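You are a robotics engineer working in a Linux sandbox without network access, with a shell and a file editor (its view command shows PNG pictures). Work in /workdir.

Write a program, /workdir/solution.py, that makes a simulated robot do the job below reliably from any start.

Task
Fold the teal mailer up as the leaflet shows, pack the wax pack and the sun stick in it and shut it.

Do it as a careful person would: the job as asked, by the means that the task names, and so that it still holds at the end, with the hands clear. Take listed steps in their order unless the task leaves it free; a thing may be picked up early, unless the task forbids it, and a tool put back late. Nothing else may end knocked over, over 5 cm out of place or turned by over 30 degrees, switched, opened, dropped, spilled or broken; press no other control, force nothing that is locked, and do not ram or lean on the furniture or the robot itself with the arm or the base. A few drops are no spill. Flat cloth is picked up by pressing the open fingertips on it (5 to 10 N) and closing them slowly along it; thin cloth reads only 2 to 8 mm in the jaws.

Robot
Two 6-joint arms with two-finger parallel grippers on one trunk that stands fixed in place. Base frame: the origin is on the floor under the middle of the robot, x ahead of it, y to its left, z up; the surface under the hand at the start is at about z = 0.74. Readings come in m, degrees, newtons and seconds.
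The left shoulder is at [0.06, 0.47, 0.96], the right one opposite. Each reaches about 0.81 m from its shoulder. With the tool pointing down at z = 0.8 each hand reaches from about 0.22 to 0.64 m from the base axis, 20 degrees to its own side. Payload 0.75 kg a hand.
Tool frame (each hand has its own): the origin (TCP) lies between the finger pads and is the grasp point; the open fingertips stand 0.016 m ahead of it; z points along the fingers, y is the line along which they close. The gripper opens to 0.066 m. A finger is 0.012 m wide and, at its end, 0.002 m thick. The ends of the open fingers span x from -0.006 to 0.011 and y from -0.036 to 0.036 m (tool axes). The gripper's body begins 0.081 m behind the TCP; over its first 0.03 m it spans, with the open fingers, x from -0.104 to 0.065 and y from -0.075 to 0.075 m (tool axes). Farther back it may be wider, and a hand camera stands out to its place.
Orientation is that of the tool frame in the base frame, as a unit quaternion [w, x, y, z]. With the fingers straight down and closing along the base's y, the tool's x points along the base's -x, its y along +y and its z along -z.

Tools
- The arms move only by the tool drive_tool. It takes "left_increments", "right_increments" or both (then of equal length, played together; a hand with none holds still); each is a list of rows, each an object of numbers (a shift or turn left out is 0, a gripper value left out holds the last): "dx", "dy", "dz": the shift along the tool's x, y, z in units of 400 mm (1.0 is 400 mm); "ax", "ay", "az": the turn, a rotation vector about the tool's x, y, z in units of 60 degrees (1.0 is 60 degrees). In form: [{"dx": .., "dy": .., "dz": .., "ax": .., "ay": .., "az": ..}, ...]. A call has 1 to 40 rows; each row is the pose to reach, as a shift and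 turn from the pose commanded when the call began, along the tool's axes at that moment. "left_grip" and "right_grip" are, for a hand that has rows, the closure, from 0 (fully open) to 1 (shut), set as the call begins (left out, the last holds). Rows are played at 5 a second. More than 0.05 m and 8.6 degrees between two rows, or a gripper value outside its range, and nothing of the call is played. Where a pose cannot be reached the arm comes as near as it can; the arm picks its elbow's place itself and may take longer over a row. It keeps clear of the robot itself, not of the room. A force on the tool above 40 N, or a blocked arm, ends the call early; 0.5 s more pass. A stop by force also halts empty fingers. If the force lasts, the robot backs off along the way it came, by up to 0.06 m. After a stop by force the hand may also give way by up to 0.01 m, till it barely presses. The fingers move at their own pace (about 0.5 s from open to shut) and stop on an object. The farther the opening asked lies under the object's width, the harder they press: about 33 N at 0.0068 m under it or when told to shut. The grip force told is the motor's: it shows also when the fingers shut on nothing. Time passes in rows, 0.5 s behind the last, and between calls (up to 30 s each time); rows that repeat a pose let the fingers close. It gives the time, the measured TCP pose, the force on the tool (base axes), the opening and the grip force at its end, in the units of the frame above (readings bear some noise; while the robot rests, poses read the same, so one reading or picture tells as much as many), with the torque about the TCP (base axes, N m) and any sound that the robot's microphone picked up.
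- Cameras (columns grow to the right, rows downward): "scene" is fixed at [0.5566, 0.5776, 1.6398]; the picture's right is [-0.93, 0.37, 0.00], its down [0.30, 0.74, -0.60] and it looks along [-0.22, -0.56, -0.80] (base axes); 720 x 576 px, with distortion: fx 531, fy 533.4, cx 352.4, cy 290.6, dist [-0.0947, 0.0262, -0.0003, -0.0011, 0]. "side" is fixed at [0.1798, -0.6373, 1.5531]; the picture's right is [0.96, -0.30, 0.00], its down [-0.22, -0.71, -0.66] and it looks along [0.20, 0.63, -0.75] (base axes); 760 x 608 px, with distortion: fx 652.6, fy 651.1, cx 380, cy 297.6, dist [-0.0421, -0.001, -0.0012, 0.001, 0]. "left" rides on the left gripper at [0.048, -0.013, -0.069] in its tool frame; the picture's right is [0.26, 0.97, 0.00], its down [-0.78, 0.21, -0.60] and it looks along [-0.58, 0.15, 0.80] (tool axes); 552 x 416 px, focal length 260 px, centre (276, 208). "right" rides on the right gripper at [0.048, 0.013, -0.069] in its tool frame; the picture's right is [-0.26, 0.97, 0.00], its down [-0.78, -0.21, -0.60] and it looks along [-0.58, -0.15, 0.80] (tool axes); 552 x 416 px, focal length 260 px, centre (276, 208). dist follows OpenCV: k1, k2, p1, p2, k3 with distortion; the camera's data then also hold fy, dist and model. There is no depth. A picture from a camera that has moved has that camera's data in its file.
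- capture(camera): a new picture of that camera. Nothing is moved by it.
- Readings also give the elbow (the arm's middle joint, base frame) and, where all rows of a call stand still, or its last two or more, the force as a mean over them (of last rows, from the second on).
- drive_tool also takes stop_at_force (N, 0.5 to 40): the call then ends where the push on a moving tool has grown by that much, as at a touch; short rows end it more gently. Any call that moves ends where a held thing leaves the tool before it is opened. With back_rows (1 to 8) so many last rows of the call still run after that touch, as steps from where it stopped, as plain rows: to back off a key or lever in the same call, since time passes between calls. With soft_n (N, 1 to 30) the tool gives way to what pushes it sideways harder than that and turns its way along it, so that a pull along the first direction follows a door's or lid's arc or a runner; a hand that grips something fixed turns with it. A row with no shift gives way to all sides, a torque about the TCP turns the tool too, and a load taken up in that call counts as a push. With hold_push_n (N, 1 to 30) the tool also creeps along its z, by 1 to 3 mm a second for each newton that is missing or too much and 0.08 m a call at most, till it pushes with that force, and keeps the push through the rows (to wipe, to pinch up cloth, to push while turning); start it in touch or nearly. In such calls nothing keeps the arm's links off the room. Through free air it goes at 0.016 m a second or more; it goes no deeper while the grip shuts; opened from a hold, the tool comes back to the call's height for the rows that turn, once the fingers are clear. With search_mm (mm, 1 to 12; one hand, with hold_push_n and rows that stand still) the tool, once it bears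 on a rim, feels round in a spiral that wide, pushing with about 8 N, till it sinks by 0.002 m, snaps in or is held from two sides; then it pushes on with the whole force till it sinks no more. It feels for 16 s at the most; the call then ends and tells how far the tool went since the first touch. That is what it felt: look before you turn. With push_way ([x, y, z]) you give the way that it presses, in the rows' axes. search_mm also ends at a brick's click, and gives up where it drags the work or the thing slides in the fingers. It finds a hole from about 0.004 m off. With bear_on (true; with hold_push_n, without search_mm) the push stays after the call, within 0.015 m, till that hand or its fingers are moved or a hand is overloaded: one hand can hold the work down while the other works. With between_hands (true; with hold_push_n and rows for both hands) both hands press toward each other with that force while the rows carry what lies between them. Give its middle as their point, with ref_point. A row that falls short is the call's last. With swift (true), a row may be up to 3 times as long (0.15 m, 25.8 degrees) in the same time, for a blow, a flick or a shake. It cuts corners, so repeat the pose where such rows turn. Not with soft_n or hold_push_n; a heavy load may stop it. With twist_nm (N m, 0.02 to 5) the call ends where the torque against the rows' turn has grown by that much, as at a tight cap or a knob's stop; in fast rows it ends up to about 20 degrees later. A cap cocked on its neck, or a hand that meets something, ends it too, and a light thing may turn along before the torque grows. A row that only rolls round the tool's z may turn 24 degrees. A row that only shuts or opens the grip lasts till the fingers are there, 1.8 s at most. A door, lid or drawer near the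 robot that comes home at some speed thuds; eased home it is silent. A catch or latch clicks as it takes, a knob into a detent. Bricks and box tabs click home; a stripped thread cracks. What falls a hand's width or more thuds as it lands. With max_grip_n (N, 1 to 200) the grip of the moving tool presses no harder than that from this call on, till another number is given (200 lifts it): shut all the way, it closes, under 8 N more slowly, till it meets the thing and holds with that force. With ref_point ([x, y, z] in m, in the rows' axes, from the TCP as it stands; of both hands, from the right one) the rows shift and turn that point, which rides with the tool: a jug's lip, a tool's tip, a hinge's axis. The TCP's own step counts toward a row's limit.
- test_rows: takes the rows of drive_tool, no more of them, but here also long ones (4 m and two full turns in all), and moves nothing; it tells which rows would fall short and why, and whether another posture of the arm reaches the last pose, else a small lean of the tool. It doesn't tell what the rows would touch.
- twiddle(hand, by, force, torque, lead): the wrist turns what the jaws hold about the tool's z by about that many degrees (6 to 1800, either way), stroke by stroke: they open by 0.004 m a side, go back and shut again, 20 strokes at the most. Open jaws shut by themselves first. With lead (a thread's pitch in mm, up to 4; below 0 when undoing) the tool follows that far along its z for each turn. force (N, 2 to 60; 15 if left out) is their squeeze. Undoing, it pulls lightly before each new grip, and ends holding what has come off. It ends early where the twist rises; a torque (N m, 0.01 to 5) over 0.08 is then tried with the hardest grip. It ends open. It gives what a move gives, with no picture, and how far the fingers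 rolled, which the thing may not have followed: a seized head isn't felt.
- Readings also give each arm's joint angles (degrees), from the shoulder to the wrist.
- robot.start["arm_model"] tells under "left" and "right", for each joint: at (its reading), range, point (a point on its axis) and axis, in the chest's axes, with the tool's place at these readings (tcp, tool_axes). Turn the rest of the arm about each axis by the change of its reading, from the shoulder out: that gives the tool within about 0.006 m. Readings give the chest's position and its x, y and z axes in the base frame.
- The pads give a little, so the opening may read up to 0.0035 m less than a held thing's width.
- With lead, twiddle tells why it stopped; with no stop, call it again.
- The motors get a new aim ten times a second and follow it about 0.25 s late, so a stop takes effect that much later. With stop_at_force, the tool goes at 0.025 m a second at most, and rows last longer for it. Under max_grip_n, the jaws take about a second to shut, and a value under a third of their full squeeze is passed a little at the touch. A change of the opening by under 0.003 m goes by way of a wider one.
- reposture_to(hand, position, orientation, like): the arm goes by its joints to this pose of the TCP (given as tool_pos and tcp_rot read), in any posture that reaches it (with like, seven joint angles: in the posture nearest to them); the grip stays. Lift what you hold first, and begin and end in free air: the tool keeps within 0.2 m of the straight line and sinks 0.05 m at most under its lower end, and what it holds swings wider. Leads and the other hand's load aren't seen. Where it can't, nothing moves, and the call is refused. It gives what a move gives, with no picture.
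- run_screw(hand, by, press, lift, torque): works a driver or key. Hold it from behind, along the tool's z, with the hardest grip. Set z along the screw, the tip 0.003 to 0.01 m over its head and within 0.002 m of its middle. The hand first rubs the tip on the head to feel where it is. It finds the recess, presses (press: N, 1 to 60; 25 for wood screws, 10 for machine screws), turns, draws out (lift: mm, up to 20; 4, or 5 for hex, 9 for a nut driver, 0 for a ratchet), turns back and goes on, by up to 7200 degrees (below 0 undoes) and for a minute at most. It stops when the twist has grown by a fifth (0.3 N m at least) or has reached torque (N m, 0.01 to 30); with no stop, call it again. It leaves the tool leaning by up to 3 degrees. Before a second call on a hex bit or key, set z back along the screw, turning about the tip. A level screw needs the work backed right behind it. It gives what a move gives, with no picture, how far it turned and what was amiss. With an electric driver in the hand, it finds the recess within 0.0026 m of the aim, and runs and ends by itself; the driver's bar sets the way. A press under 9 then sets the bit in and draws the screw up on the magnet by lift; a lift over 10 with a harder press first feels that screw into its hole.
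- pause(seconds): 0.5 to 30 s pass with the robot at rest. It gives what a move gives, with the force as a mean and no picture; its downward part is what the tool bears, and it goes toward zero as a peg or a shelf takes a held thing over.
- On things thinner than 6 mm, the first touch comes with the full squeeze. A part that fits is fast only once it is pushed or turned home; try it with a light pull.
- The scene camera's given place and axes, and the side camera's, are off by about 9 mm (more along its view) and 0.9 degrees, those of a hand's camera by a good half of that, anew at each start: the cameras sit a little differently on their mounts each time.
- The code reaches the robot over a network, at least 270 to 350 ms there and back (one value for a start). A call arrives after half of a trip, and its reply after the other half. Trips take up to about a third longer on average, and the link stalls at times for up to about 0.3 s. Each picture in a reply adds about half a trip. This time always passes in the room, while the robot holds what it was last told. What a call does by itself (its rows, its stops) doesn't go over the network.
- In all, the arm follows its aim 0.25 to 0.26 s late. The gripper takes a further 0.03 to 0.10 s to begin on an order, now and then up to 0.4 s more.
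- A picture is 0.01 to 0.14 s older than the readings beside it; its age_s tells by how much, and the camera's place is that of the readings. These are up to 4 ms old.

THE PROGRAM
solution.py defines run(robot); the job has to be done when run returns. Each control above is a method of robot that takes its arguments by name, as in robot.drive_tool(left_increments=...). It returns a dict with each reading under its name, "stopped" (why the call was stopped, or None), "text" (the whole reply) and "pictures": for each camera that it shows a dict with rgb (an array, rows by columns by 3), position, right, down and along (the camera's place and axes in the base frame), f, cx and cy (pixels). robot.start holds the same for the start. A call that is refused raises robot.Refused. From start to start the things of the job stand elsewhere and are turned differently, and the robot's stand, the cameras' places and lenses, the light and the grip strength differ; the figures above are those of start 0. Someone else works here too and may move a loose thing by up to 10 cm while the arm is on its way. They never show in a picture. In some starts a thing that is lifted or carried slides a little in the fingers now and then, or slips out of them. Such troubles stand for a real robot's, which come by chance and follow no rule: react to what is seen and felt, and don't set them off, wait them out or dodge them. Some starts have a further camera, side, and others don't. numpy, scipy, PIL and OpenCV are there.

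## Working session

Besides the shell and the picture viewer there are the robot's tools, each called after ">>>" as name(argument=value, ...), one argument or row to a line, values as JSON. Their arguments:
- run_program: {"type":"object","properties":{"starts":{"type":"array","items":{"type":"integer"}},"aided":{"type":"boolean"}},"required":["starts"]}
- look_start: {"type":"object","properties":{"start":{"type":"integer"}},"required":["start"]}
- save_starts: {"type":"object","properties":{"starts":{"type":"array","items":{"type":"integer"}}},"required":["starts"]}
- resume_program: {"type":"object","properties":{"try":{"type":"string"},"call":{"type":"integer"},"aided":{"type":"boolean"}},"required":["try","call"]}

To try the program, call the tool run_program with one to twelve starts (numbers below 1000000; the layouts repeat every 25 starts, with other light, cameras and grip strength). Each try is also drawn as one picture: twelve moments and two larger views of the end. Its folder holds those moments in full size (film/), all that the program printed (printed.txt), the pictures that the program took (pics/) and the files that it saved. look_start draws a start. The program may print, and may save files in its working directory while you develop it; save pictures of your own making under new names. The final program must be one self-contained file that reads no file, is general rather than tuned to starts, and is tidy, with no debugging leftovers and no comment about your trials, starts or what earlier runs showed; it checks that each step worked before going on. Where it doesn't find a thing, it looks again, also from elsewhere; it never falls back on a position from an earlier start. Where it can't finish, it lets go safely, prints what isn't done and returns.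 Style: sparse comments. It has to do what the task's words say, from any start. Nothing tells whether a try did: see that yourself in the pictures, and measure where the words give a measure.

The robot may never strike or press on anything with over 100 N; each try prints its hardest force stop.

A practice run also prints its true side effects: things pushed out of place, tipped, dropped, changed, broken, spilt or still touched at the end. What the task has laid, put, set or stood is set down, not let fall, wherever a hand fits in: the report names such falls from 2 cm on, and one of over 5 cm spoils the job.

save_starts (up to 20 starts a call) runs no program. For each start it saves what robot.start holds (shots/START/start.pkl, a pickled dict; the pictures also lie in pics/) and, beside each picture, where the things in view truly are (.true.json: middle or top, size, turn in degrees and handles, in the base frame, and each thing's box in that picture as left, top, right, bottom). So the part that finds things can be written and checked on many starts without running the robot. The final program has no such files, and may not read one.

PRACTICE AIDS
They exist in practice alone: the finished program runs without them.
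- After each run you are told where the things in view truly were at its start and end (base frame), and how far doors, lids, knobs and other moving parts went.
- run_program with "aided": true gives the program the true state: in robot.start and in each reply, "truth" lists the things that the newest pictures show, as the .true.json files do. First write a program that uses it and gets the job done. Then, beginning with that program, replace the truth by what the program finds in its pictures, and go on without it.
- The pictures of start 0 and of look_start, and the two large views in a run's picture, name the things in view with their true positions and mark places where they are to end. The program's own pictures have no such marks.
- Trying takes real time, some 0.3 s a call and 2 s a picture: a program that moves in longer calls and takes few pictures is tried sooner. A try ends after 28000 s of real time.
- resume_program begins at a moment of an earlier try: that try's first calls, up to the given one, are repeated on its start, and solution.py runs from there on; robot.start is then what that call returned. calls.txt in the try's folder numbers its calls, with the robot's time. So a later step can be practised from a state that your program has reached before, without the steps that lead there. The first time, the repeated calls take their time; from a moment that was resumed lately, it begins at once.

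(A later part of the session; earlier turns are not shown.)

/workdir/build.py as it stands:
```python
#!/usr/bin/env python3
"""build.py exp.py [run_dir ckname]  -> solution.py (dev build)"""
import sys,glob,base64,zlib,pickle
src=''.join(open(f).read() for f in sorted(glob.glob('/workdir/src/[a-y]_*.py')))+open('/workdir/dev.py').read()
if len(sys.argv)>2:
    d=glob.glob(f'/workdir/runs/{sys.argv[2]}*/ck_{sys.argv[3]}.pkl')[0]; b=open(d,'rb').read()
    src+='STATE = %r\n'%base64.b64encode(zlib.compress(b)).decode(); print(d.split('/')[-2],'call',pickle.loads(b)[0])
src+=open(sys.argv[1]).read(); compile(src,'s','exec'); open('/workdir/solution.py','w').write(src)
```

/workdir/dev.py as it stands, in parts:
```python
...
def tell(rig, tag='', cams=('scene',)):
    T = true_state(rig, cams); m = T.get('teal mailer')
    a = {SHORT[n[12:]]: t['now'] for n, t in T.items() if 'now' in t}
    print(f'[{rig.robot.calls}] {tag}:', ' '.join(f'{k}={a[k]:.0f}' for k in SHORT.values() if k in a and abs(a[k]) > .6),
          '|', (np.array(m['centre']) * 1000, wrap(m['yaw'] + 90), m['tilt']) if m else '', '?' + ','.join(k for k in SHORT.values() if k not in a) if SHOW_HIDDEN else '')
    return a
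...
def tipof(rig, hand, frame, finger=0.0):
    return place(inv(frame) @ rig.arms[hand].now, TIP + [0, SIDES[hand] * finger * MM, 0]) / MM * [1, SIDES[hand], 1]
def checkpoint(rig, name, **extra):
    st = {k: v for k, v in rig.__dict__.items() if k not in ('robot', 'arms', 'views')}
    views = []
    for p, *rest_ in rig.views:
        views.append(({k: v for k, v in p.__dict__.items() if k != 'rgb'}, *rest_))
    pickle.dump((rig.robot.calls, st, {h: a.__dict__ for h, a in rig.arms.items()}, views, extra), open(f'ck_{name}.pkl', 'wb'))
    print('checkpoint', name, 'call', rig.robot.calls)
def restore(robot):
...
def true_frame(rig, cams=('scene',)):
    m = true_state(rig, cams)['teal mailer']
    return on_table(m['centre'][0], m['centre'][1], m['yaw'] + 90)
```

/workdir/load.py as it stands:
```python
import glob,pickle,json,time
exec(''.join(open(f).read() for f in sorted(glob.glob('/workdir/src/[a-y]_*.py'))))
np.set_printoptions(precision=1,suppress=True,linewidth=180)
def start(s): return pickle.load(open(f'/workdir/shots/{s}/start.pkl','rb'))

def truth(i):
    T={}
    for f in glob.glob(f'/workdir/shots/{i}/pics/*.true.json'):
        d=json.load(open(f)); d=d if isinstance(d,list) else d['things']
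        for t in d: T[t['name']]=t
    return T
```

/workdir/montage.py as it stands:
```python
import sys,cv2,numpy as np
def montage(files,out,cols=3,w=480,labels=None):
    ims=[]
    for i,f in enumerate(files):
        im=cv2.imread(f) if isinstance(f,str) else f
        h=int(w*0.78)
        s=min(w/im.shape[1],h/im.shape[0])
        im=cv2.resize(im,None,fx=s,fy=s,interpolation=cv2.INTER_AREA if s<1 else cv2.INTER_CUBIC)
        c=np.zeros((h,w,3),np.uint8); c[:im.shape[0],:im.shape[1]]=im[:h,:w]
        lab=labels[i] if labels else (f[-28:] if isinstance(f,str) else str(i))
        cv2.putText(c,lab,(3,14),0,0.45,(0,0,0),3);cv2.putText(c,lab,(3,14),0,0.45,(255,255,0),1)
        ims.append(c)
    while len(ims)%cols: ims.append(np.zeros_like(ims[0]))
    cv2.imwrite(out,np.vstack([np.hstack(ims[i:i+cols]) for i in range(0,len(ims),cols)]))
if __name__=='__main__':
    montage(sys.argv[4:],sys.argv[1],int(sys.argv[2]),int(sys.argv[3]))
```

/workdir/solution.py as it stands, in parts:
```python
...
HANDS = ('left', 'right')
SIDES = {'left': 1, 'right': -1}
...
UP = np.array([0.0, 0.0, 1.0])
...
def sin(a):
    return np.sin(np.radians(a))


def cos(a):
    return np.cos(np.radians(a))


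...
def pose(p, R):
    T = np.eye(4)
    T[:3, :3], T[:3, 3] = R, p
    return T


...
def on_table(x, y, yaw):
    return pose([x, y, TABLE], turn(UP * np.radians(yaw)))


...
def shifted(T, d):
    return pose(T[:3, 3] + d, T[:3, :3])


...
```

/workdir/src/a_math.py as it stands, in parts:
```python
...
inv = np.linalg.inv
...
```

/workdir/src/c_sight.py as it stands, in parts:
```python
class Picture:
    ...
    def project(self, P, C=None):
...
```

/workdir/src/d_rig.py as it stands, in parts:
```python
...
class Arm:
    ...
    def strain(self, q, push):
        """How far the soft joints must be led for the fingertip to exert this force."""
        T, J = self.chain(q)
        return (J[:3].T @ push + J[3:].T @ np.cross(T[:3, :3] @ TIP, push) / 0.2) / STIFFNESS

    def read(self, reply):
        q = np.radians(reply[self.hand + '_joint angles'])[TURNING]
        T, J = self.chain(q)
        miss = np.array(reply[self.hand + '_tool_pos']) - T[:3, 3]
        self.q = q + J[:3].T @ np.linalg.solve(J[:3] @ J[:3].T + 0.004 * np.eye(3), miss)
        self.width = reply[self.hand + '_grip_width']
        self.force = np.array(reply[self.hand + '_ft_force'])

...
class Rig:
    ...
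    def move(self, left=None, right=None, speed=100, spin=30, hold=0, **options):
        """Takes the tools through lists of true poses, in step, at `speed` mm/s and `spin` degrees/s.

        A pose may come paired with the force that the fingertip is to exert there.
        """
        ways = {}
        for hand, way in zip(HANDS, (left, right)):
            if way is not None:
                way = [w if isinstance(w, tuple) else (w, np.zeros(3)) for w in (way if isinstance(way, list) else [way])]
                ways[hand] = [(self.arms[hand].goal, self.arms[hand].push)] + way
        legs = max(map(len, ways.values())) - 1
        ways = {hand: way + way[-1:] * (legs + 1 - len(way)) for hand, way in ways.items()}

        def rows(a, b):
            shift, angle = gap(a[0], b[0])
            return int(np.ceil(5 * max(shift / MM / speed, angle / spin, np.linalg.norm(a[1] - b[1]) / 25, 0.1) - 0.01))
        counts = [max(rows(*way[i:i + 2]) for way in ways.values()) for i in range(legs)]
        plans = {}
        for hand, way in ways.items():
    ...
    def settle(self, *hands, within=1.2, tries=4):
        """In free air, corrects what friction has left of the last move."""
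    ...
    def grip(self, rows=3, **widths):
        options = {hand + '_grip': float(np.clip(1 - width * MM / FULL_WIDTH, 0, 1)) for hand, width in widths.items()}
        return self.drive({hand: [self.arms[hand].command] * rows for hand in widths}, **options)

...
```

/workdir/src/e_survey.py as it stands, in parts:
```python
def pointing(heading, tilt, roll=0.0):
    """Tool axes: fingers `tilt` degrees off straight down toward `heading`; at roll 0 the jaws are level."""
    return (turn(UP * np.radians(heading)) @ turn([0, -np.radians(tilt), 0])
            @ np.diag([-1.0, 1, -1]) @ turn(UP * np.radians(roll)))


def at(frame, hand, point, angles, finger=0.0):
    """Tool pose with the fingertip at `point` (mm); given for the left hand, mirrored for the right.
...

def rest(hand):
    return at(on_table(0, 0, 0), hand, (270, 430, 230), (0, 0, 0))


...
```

View /workdir/tmp/m.png

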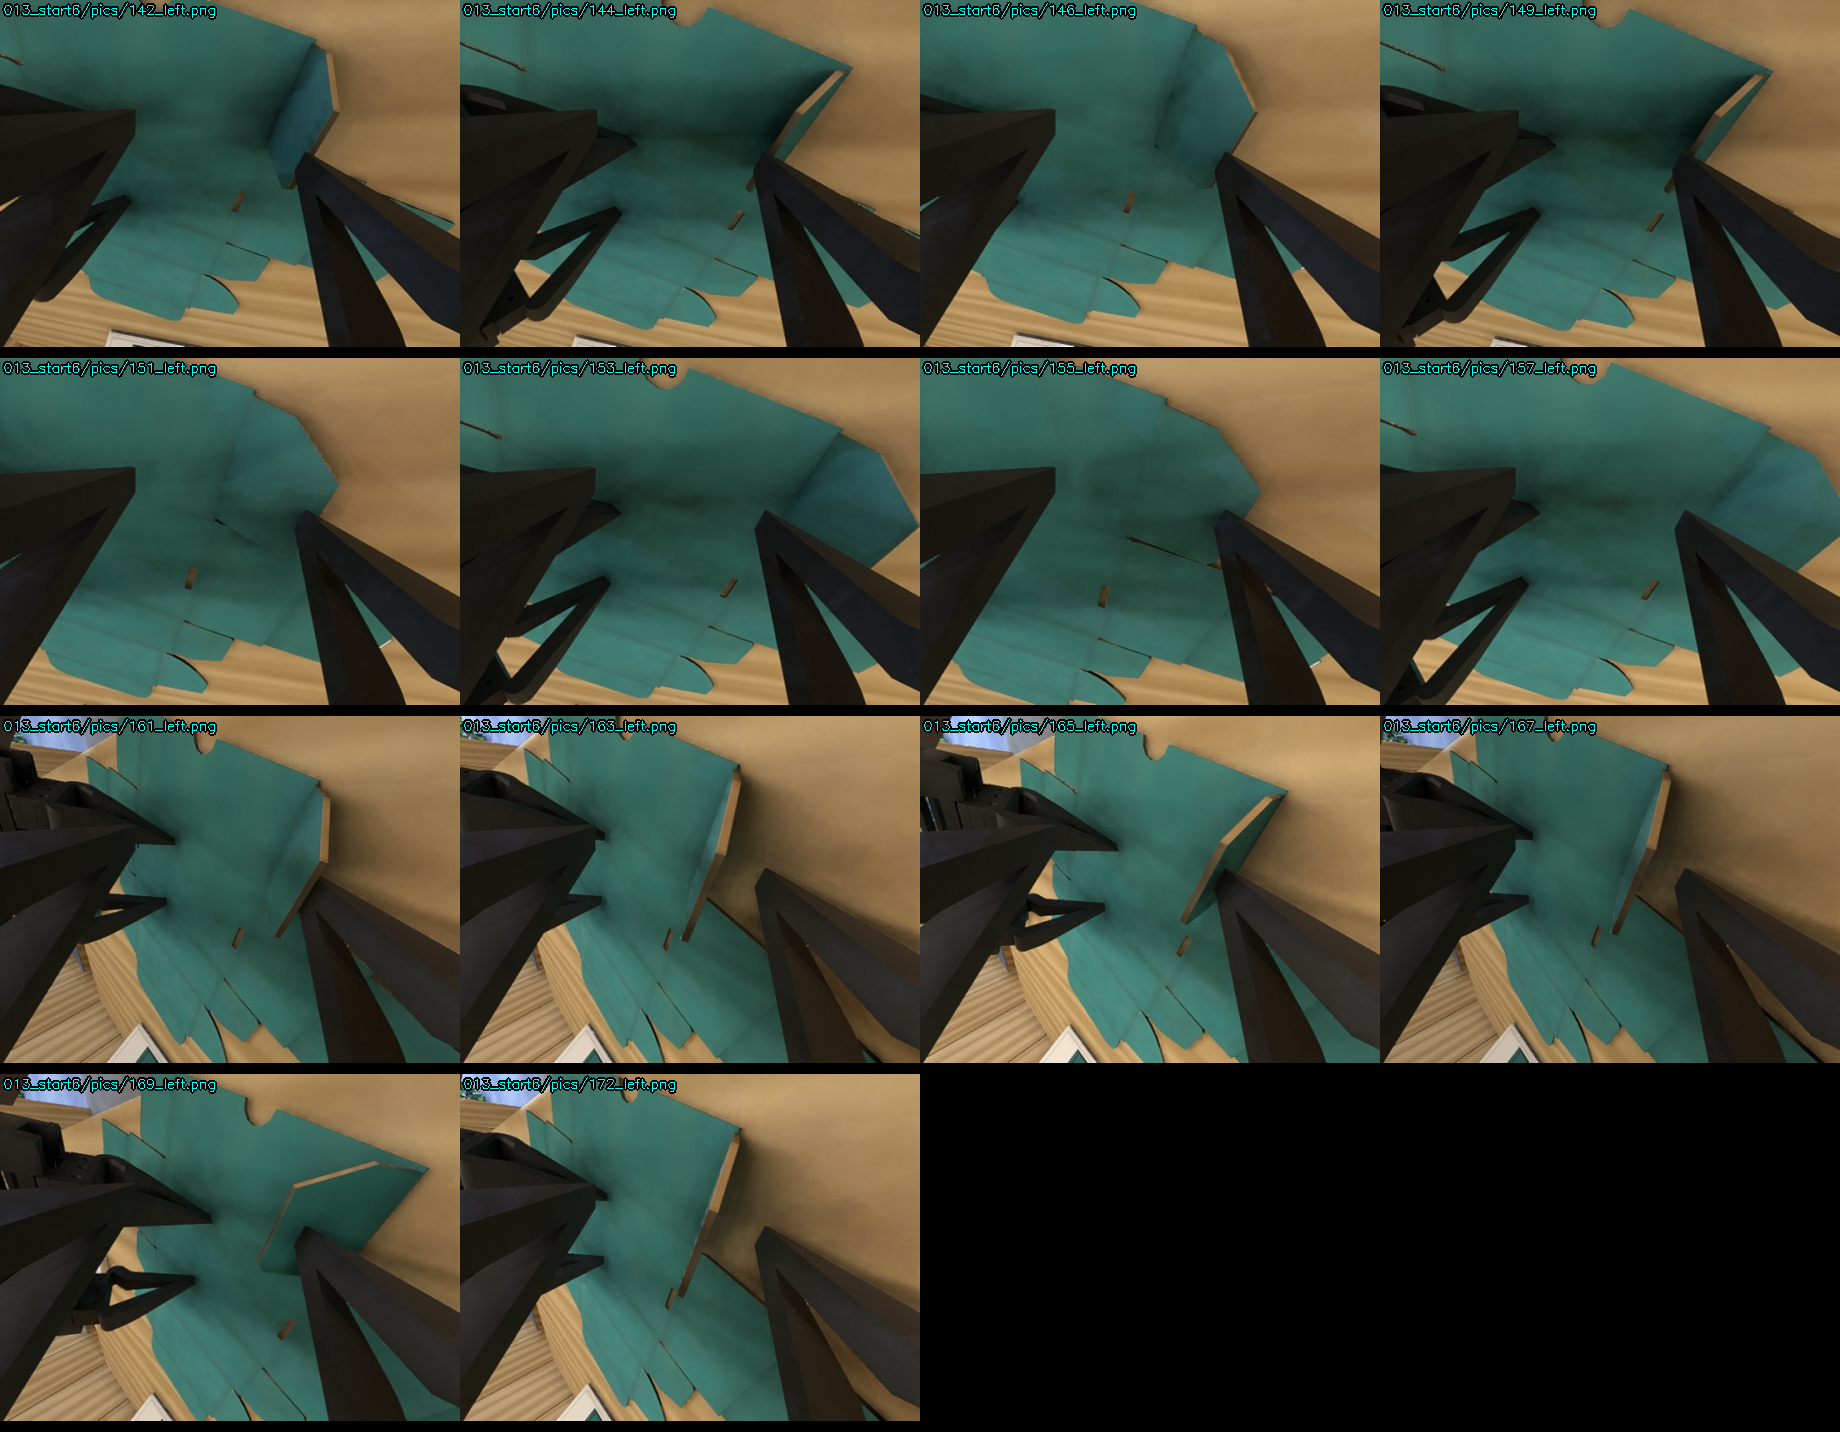

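```bash
cd /workdir && python3 - <<'E'
from load import *
ims=[]
for s,c in ((0,'scene'),(0,'side'),(6,'side'),(21,'scene')):
    d=start(s)['pictures'][c]; p=Picture(c,d); im=np.clip(255*(d['rgb']/255.)**0.6,0,255).astype(np.uint8).copy()
    for z,col in ((0.83,(255,0,0)),(0.78,(0,255,0)),(0.74,(0,0,255))):
        for x in (0.15,):
            P=np.array([[x,y,z] for y in np.linspace(-0.6,0.6,25)]); uv=p.project(P)
            for i,u in enumerate(uv): cv2.circle(im,tuple(np.int32(u)),2,col,-1)
    ims.append(cv2.resize(im,(760,608))); print(d['position'])
cv2.imwrite('tmp/m.png',np.vstack([np.hstack(ims[:2]),np.hstack(ims[2:])])[...,::-1])
E
```

```text
[0.6 0.6 1.6]
[ 0.2 -0.6  1.6]
[0.7 0.6 1.5]
[ 0.6 -1.1  1.4]
```

View /workdir/tmp/m.png

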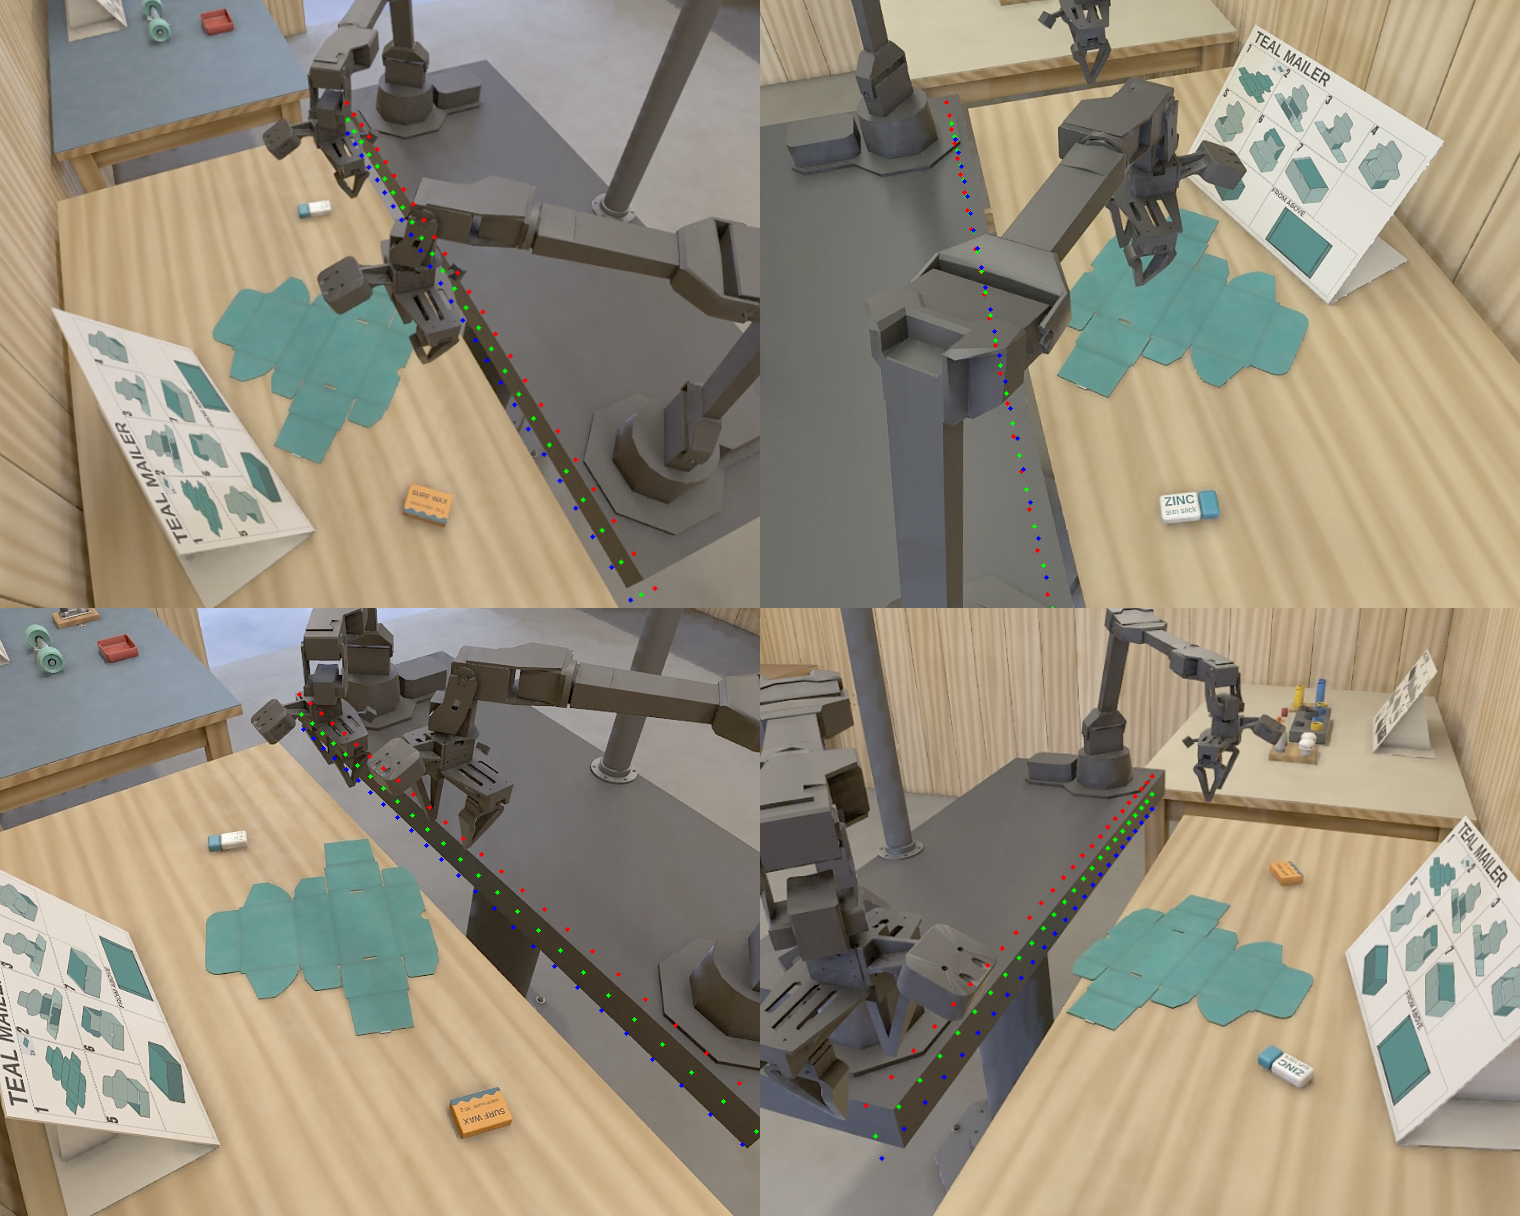

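```bash
cd /workdir && python3 - <<'E'
s=open('src/e_survey.py').read()
a=s.index("def at("); b=s.index("def rest(")
s=s[:a]+'''def at(frame, hand, point, angles, finger=0.0, push=(0, 0, 0)):
    """Tool pose with the fingertip at `point` (mm), and its push; given for the left hand, mirrored for the right.

    `finger` is how far (mm) along the jaws' line the tip in question stands from their middle.
    """
    s = SIDES[hand]
    R = pointing(s * angles[0], angles[1], s * angles[2])
    return (frame @ pose(np.array(point) * [1, s, 1] * MM - R @ (TIP + [0, s * finger * MM, 0]), R),
            frame[:3, :3] @ (np.array(push) * [1, s, 1]))


'''+s[b:]
open('src/e_survey.py','w').write(s)
s=open('src/d_rig.py').read()
s=s.replace("""        ways = {}
        for hand, way in zip(HANDS, (left, right)):
            if way is not None:
                way = [w if isinstance(w, tuple) else (w, np.zeros(3)) for w in (way if isinstance(way, list) else [way])]
                ways[hand] = [(self.arms[hand].goal, self.arms[hand].push)] + way
""","""        ways = {hand: [(self.arms[hand].goal, self.arms[hand].push)] + (way if isinstance(way, list) else [way])
                for hand, way in zip(HANDS, (left, right)) if way is not None}
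""").replace("A pose may come paired with","Each pose comes paired with")
open('src/d_rig.py','w').write(s)
E
cat > dry.py <<'E'
#!/usr/bin/env python3
"""Kinematic dry run of solution.py: reach, joint limits, singularity, table/platform/hand clearance."""
import sys, numpy as np, itertools
ns = {}; exec(open('/workdir/solution.py').read(), ns)
place, MM, TIP = ns['place'], ns['MM'], ns['TIP']
def box(x, y, z, step=12):
    return np.array(list(itertools.product(*[np.linspace(a, b, max(2, int(abs(b - a) / step) + 1)) for a, b in (x, y, z)])))
def cloud(hand, w):
    s = 1 if hand == 'left' else -1; P = {}
    F = []
    for z in np.linspace(12, -72, 12):
        t = min(1, (17 - z) / 62)
        for x in np.linspace(-1.4 - 23.6 * t, 8.8 + 21.2 * t, 3):
            for y in (5.4 * t, 2 + 28 * t): F += [(x, w / 2 + y, z), (x, -w / 2 - y, z)]
    P['finger'] = np.array(F); P['rail'] = box((-20, 30), (-77, 77), (-98, -72)); P['body'] = box((-25, 30), (-35, 35), (-190, -98))
    P['cam'] = box((40, 68), (-s * 13 - 12, -s * 13 + 12), (-92, -68)); P['stalk'] = box((-110, -60), (-22, 22), (-135, -90))
    return np.vstack(list(P.values())) * MM, np.concatenate([[k] * len(v) for k, v in P.items()])
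from scipy.spatial import cKDTree
def drive(self, paths, **o):
    self.robot.calls += (len(next(iter(paths.values()))) + 39) // 40
    for h in self.arms:
        if h + '_grip' in o: self.arms[h].width = 0.066 * (1 - o[h + '_grip'])
    W = {}; C = {h: cloud(h, a.width / MM) for h, a in self.arms.items()}
    def worst(k, v, info, lim):
        if v < lim and (k not in W or v < W[k][0]): W[k] = (round(float(v), 1), info)
    n = len(next(iter(paths.values())))
    for i in range(n):
        pts = {}
        for h, a in self.arms.items():
            if h in paths:
                q = paths[h][i] - a.strain(a.aimed, a.push) * (i == n - 1)
                worst(h + ' qstep', -np.degrees(np.abs(q - a.q).max()), i, -25); a.q = q
                m = np.degrees(np.minimum(q - a.range[:, 0], a.range[:, 1] - q)); worst(h + ' limit', m.min(), (int(m.argmin()), np.degrees(q).round()), 10)
                worst(h + ' singular', abs(np.degrees(q[4])), np.degrees(q).round(), 18)
            P = pts[h] = place(a.now, C[h][0]); names = C[h][1]
            if h in paths:
                d = np.where(names == 'finger', 1, P[:, 2] - 0.74); worst(h + ' table', d.min() / MM, names[d.argmin()], 6)
                d = np.maximum(P[:, 0] - 0.178, P[:, 2] - 0.835); worst(h + ' platform', d.min() / MM, names[d.argmin()], 12)
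        d, j = cKDTree(pts['left']).query(pts['right']); worst('hands', d.min() / MM, (C['left'][1][j[d.argmin()]], C['right'][1][d.argmin()]), 25)
    for h in paths: self.arms[h].q = self.arms[h].aimed.copy()
    if W:
        f = sys._getframe(1)
        while f.f_code.co_name in ('move', 'grip', 'settle'): f = f.f_back
        print(f'  !{f.f_code.co_name}:{f.f_lineno}', {k: v for k, v in W.items()})
    return {'stopped': None}
ns['Rig'].drive = drive
ns['tell'] = lambda rig, tag='', *a, **k: {}
ns['checkpoint'] = lambda *a, **k: None
ns['Rig'].look = lambda *a: None
frame = [ns['on_table'](*map(float, sys.argv[1:4]))]
ns['true_frame'] = lambda rig, *a: frame[0]
ns['DRY'] = frame
class R:
    start = {}; Refused = Exception
    def pause(self, **k): return {}
ns['run'](R())
E
chmod +x dry.py; echo "DRY = None" >> dev.py
cat > steps.py <<'E'
BASE = on_table(0, 0, 0)
FLAT = (-90, 40, 0)
def yaw_of(F):
    return np.degrees(np.arctan2(F[1, 0], F[0, 0]))
def drag(rig, F, x, y, centre=45):
    c0 = place(F, [centre * MM, 0, 0])[:2] / MM; c1 = np.array([x + centre, y])
    rest_ = -yaw_of(F); strokes = max(1, np.ceil(abs(rest_) / 62)); angle = rest_ / strokes
    def spot(hand, t, z, push=0):
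        a = angle * (t - 0.5); s = SIDES[hand]
        p = c0 + t * (c1 - c0) + s * 72 * np.array([-sin(a), cos(a)])
        return at(BASE, hand, (p[0], s * p[1], z), FLAT, push=(0, 0, -push))
    rig.move(*[spot(h, 0, 60) for h in HANDS], speed=150)
    rig.move(*[[spot(h, 0, 10), spot(h, 0, 5), spot(h, 0, 5, 10)] for h in HANDS], speed=60)
    rig.move(*[[spot(h, t, 5, 10) for t in np.linspace(0.2, 1, 5)] for h in HANDS], speed=40, hold=1)
    rig.move(*[[spot(h, 1, 7), spot(h, 1, 60)] for h in HANDS], speed=60)
    if DRY: DRY[0] = on_table(x * MM, y * MM, yaw_of(F) + angle)
def hold(rig, F, hand, x, y, force=16, A=FLAT, high=40):
    rig.move(**{hand: [at(F, hand, (x, y, high), A), at(F, hand, (x, y, 9), A)]}, speed=120)
    rig.move(**{hand: [at(F, hand, (x, y, 5), A), at(F, hand, (x, y, 5), A, push=(0, 0, -force))]}, speed=30)
def let_go(rig, hand, up=40):
    T = rig.arms[hand].goal; z = np.zeros(3)
    rig.move(**{hand: [(shifted(T, 2 * MM * UP), z), (shifted(T, up * MM * UP), z)]}, speed=60)
def crank(rig, F, hand, x, hinge, length, top=50):
    A, f = (-90, 45, -90), 33
    edge = hinge + length
    def arc(t, r, push=0):
        return at(F, hand, (x, hinge + r * cos(t), 1.3 + r * sin(t)), A, f, (0, -push * cos(t), -push * sin(t)))
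    rig.move(**{hand: [at(F, hand, (x, edge + 15, 40), A, f), at(F, hand, (x, edge + 7, 7), A, f)]}, speed=120); rig.settle(hand)
    rig.move(**{hand: [at(F, hand, (x, edge + 5, 0.5), A, f), at(F, hand, (x, edge + 5, 0.5), A, f, (0, 0, -7)),
                       at(F, hand, (x, edge - 1, 1), A, f, (0, -11, -6)), arc(0, length - 1, 8)]}, speed=15, hold=1)
    print('edge', tipof(rig, hand, F, f))
    rig.move(**{hand: [arc(t, length - 1, 7) for t in np.linspace(10, top, 5)]}, speed=25); tell(rig, 'cranked', (hand,))
    rig.move(**{hand: [arc(top, length + 10), arc(top / 2, length + 30)]}, speed=40); tell(rig, 'released', (hand,))
E
cat > x7.py <<'E'
def run(robot):
    rig, _ = restore(robot)
    rig.grip(left=0, right=0)
    F = true_frame(rig)
    drag(rig, F, 370, 0); tell(rig, 'dragged', ('left',)); F = true_frame(rig, ('left', 'scene'))
    rig.grip(left=66)
    rig.move(left=at(F, 'left', (75, 180, 80), (-90, 45, -90)))
    hold(rig, F, 'right', 70, -10)
    crank(rig, F, 'left', 78, 80, 45, 60)
    rig.grip(left=0)
    let_go(rig, 'right'); hold(rig, F, 'right', -35, -10)
    checkpoint(rig, 'a')
    F = true_frame(rig, ('left', 'scene'))
    A = (-90, 58, -90)
    def arc(t, y=68, r=45, n=3):
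        return at(F, 'left', (49 + r * cos(t) + n * sin(t), y, 1.3 + r * sin(t) - n * cos(t)), A)
    rig.move(left=[at(F, 'left', (88, 145, 20), A), at(F, 'left', (88, 135, 5), A)]); rig.settle('left')
    rig.move(left=at(F, 'left', (88, 90, 4), A), speed=30); tell(rig, 'under', ('left',))
    rig.move(left=arc(25, 86), speed=30); tell(rig, 25, ('left',))
    for t in (35, 60, 85):
        rig.move(left=[arc(t - 12), arc(t)], speed=30); tell(rig, t, ('left', 'side', 'scene'))
    rig.move(left=[arc(60), arc(35)], speed=30); tell(rig, 'back', ('left', 'side', 'scene'))
    checkpoint(rig, 'b')
E
sed -i "s#+open('/workdir/dev.py').read()#+open('/workdir/dev.py').read()+open('/workdir/steps.py').read()#" build.py
./build.py x7.py 007 cal && ./dry.py .37 .003 -23
```

```text
007_start6 call 35
  !hold:680 {'right table': (3.2, np.str_('cam'))}
edge [ 78.  124.    1.3]
  !run:712 {'left table': (-16.2, np.str_('rail'))}
  !run:713 {'left table': (-17.3, np.str_('rail'))}
  !run:714 {'left table': (-4.0, np.str_('rail'))}
  !run:716 {'left table': (-5.2, np.str_('rail'))}
  !run:717 {'left table': (3.3, np.str_('rail'))}
```

```bash
cd /workdir && cat > x7.py <<'E'
def run(robot):
    rig, _ = restore(robot)
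    rig.grip(left=0, right=0)
    F = true_frame(rig)
    drag(rig, F, 370, 0); tell(rig, 'dragged', ('left',)); F = true_frame(rig, ('left', 'scene'))
    rig.grip(left=66)
    rig.move(left=at(F, 'left', (75, 180, 80), (-90, 45, -90)))
    checkpoint(rig, 'drag')
    hold(rig, F, 'right', 70, -10)
    crank(rig, F, 'left', 78, 80, 45, 50)
    let_go(rig, 'right'); hold(rig, F, 'right', -38, -10)
    checkpoint(rig, 'a')
    F = true_frame(rig, ('left', 'scene'))
    A = (-90, 58, -90)
    def arc(t, y=68, r=45, n=3):
        return at(F, 'left', (49 + r * cos(t) + n * sin(t), y, 1.3 + r * sin(t) - n * cos(t)), (-90, 58, min(0, -90 + max(0, t - 15) * 1.2)), 33)
    rig.move(left=[at(F, 'left', (88, 145, 20), A, 33), at(F, 'left', (88, 135, 4), A, 33)]); rig.settle('left')
    rig.move(left=at(F, 'left', (88, 96, 3), A, 33), speed=30); tell(rig, 'under', ('left',))
    rig.move(left=arc(20, 88), speed=30); tell(rig, 20, ('left',))
    for t in (35, 60, 85):
        rig.move(left=[arc(t - 12), arc(t)], speed=30); tell(rig, t, ('left', 'side', 'scene'))
    rig.move(left=[arc(60), arc(35), arc(35, 140)], speed=30); tell(rig, 'back', ('left', 'side', 'scene'))
    checkpoint(rig, 'b')
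E
./build.py x7.py 007 cal && ./dry.py .37 .003 -23
```

```text
007_start6 call 35
  !hold:680 {'right table': (3.2, np.str_('cam'))}
edge [ 78.  124.    1.3]
```

>>> resume_program(
  try="runs/007_start6",
  call=35,
  aided=true,
)

```text
start 6: the program ran to its end; ended at 143 s after 53 calls; force stops 0; side effects: guest mailer is still touched; picture: runs/014_start6/film.png
truly, at the start (base frame, m): teal mailer middle [0.37, 0.003, 0.741], turned -113.0 degrees; wax pack middle [0.418, 0.376, 0.75], turned -17.0 degrees; teal mailer inside top [0.373, 0.001, 0.743], turned -113.0 degrees; sun stick middle [0.482, -0.311, 0.749], turned -20.0 degrees; teal mailer right outer wall middle [0.325, -0.103, 0.741], turned to -0.0 degrees (shut 90.0, open 0.0); teal mailer right wall top middle [0.312, -0.135, 0.741], turned to -0.0 degrees (shut 90.0, open 0.0); teal mailer right back ear middle [0.403, -0.121, 0.741], turned to 0.0 degrees (shut 90.0, open 0.0); teal mailer right inner wall middle [0.298, -0.167, 0.741], turned to -0.0 degrees (shut 90.0, open 0.0); teal mailer right front ear middle [0.258, -0.06, 0.741], turned to -0.0 degrees (shut 90.0, open 0.0); teal mailer back wall middle [0.444, -0.029, 0.741], turned to -0.0 degrees (shut 90.0, open 0.0); teal mailer right lid wing middle [0.479, -0.147, 0.741], turned to 0.0 degrees (shut 90.0, open 0.0); teal mailer front wall middle [0.296, 0.034, 0.741], turned to 0.0 degrees (shut 90.0, open 0.0); teal mailer left front ear middle [0.336, 0.127, 0.741], turned to -0.0 degrees (shut 90.0, open 0.0); teal mailer lid middle [0.517, -0.059, 0.741], turned to -0.0 degrees (shut 90.0, open 0.0); teal mailer left outer wall middle [0.414, 0.109, 0.741], turned to -0.0 degrees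 (shut 90.0, open 0.0); teal mailer left wall top middle [0.428, 0.141, 0.741], turned to -0.0 degrees (shut 90.0, open 0.0)
truly, at the end (base frame, m): teal mailer middle [0.372, 0.006, 0.741], turned -99.0 degrees; wax pack middle [0.418, 0.376, 0.75], turned -17.0 degrees; teal mailer inside top [0.376, 0.005, 0.743], turned -99.0 degrees; sun stick middle [0.482, -0.311, 0.749], turned -20.0 degrees; teal mailer front wall middle [0.293, 0.019, 0.742], turned to 1.3 degrees (shut 90.0, open 0.0); teal mailer left back ear middle [0.462, 0.092, 0.759], turned to 19.6 degrees (shut 90.0, open 0.0); teal mailer left lid wing middle [0.538, 0.075, 0.78], turned to 0.1 degrees (shut 90.0, open 0.0); teal mailer left wall top middle [0.397, 0.154, 0.742], turned to -0.0 degrees (shut 90.0, open 0.0); teal mailer left outer wall middle [0.391, 0.119, 0.742], turned to 0.8 degrees (shut 90.0, open 0.0); teal mailer left inner wall middle [0.402, 0.187, 0.743], turned to -0.0 degrees (shut 90.0, open 0.0); teal mailer left front ear middle [0.311, 0.118, 0.742], turned to 0.1 degrees (shut 90.0, open 0.0); teal mailer back wall middle [0.45, -0.007, 0.753], turned to 20.6 degrees (shut 90.0, open 0.0); teal mailer right front ear middle [0.278, -0.082, 0.742], turned to 0.1 degrees (shut 90.0, open 0.0); teal mailer right outer wall middle [0.354, -0.108, 0.742], turned to 0.8 degrees (shut 90.0, open 0.0); teal mailer right back ear middle [0.432, -0.107, 0.752], turned to 0.2 degrees (shut 90.0, open 0.0); teal mailer right wall top middle [0.348, -0.142, 0.742], turned to -0.0 degrees (shut 90.0, open 0.0)
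truly, parts that move: teal mailer right outer wall turns from 90 (shut) to 0 (open) degrees: -0 at the start, -0 to 1.3 on the way, 0.8 at the end; teal mailer right wall top turns from 90 (shut) to 0 (open) degrees: -0 at the start, -0 to -0 on the way, -0 at the end; teal mailer right back ear turns from 90 (shut) to 0 (open) degrees: 0 at the start, 0 to 0.2 on the way, 0.2 at the end; teal mailer right inner wall turns from 90 (shut) to 0 (open) degrees: -0 at the start, -0 to -0 on the way, -0 at the end; teal mailer right front ear turns from 90 (shut) to 0 (open) degrees: -0 at the start, -0 to 0.1 on the way, 0.1 at the end; teal mailer back wall turns from 90 (shut) to 0 (open) degrees: -0 at the start, -0 to 48.4 on the way, 20.6 at the end; teal mailer right lid wing turns from 90 (shut) to 0 (open) degrees: 0 at the start, 0 to 0.1 on the way, 0.1 at the end; teal mailer front wall turns from 90 (shut) to 0 (open) degrees: 0 at the start, 0 to 7 on the way, 1.3 at the end
[42] dragged:  | (array([372.,   8., 742.]), -8.0, 0) 
checkpoint drag call 46
edge [ 78.  123.1   1.2]
[56] cranked: lbe=30 | (array([372.,   7., 742.]), -8.0, 0) 
[58] released: lbe=9 | (array([372.,   7., 742.]), -8.0, 0) 
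checkpoint a call 61
[70] under: lbe=19 | (array([372.,   7., 741.]), -8.0, 0) 
[72] 20: B=1 lbe=24 | (array([372.,   7., 741.]), -8.0, 0) 
[76] 35: F=2 B=9 lbe=32 | (array([373.,   6., 743.]), -9.0, 2) 
[80] 60: F=7 B=18 lbe=38 lo=1 ro=1 | (array([372.,   6., 747.]), -9.0, 7) 
[84] 85: F=5 B=48 lbe=39 lo=1 ro=1 | (array([372.,   6., 745.]), -9.0, 5) 
[88] back: F=1 B=21 lbe=20 lo=1 ro=1 | (array([372.,   6., 741.]), -9.0, 0) 
checkpoint b call 88
```

```bash
cd /workdir && cat > mm.sh <<'E'
#!/bin/bash
# mm.sh run n cols width [pattern]
d=$(ls -d runs/$1*|tail -1); python3 montage.py tmp/m.png $3 $4 $(ls $d/pics/*${5}*.png | tail -$2)
E
chmod +x mm.sh; ./mm.sh 014 12 3 520
```

```text
(no output)
```

View /workdir/tmp/m.png

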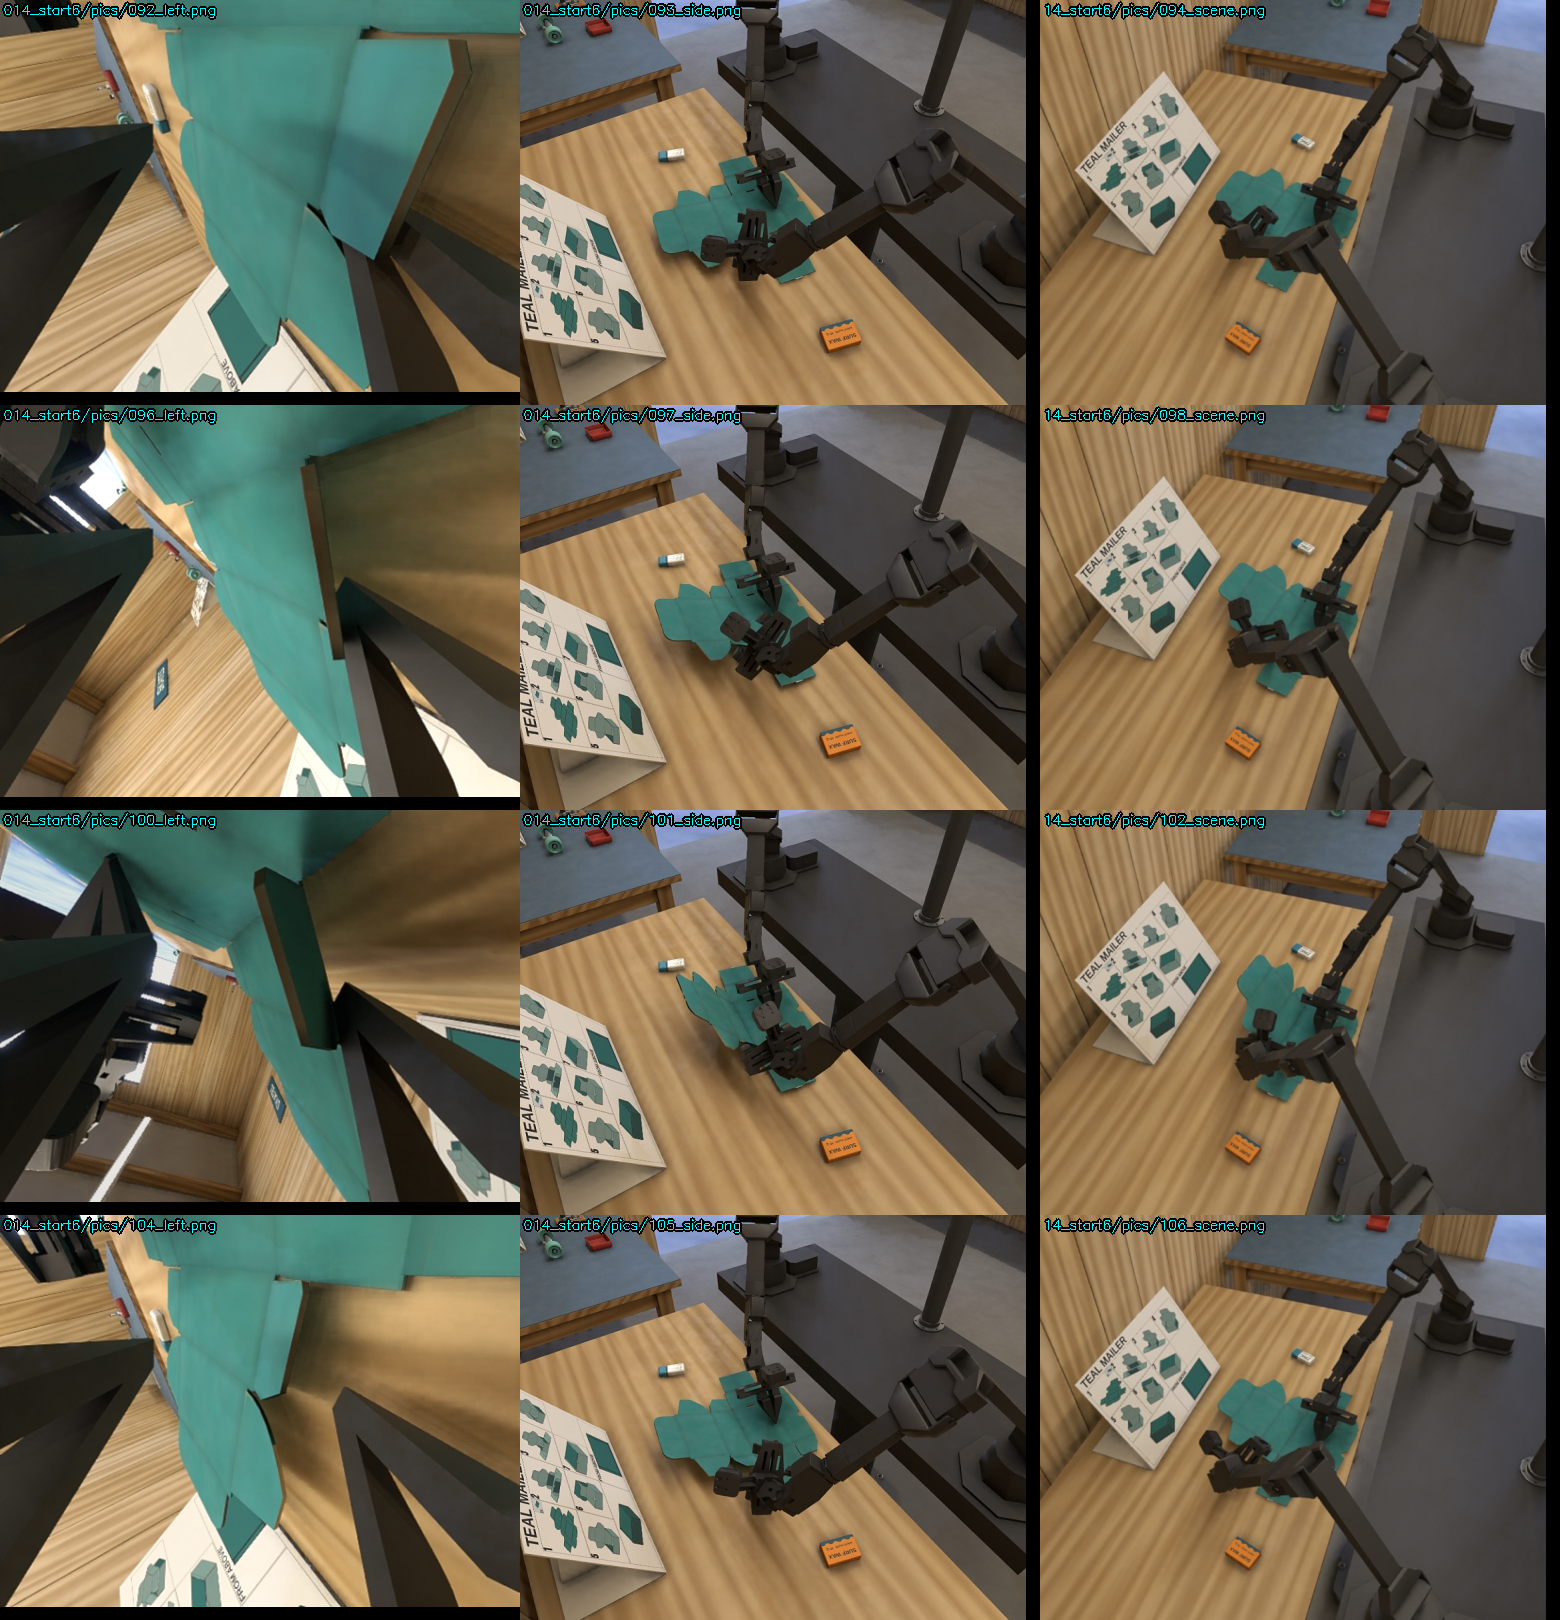

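```bash
cd /workdir && cat >> dev.py <<'E'
def show(rig, hand, F, finger=0.0, tag='', cams=None):
    a = rig.arms[hand]; s = [1, SIDES[hand], 1]
    goal = place(inv(F) @ a.goal, TIP + [0, SIDES[hand] * finger * MM, 0]) / MM * s
    print('   tip', tipof(rig, hand, F, finger), 'miss', tipof(rig, hand, F, finger) - goal, 'f', np.round(a.force @ F[:3, :3] * s))
    if tag != '': tell(rig, tag, cams or (hand,))
E
cat > x8.py <<'E'
def run(robot):
    rig, _ = restore(robot)
    F = true_frame(rig, ('left', 'scene'))
    A = (-90, 58, -90)
    def arc(t, y=68, r=45, n=3):
        return at(F, 'left', (49 + r * cos(t) + n * sin(t), y, 1.3 + r * sin(t) - n * cos(t)), (-90, 58, min(0, -90 + max(0, t - 15) * 1.2)), 33)
    rig.move(left=[at(F, 'left', (88, 145, 20), A, 33), at(F, 'left', (88, 135, 4), A, 33)]); rig.settle('left')
    rig.move(left=at(F, 'left', (88, 96, 3), A, 33), speed=30); show(rig, 'left', F, 33, 'under')
    rig.move(left=arc(20, 96), speed=30); show(rig, 'left', F, 33, 20)
    rig.move(left=arc(35, 96), speed=30); show(rig, 'left', F, 33, 35)
    rig.move(left=arc(35, 80), speed=30); show(rig, 'left', F, 33, 35)
    rig.move(left=arc(35, 60), speed=30); show(rig, 'left', F, 33, 35)
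    for t in (60, 85):
        rig.move(left=[arc(t - 12, 60), arc(t, 60)], speed=30); show(rig, 'left', F, 33, t)
    print(np.degrees(rig.arms['left'].q), np.degrees(rig.arms['left'].aimed))
E
./build.py x8.py 014 a && ./dry.py .37 .003 -8
```

```text
014_start6 call 61
   tip [88. 96.  3.] miss [0. 0. 0.] f [ 8. -2. -5.]
   tip [92.3 96.  13.9] miss [0. 0. 0.] f [ 8. -2. -5.]
   tip [87.6 96.  24.7] miss [0. 0. 0.] f [ 8. -2. -5.]
   tip [87.6 80.  24.7] miss [0. 0. 0.] f [ 8. -2. -5.]
   tip [87.6 60.  24.7] miss [0. 0. 0.] f [ 8. -2. -5.]
   tip [74.1 60.  38.8] miss [0. 0. 0.] f [ 8. -2. -5.]
   tip [55.9 60.  45.9] miss [0. 0. 0.] f [ 8. -2. -5.]
[  30.9   43.    97.1   86.4   52.9 -128.4] [  30.9   43.    97.1   86.4   52.9 -128.4]
```

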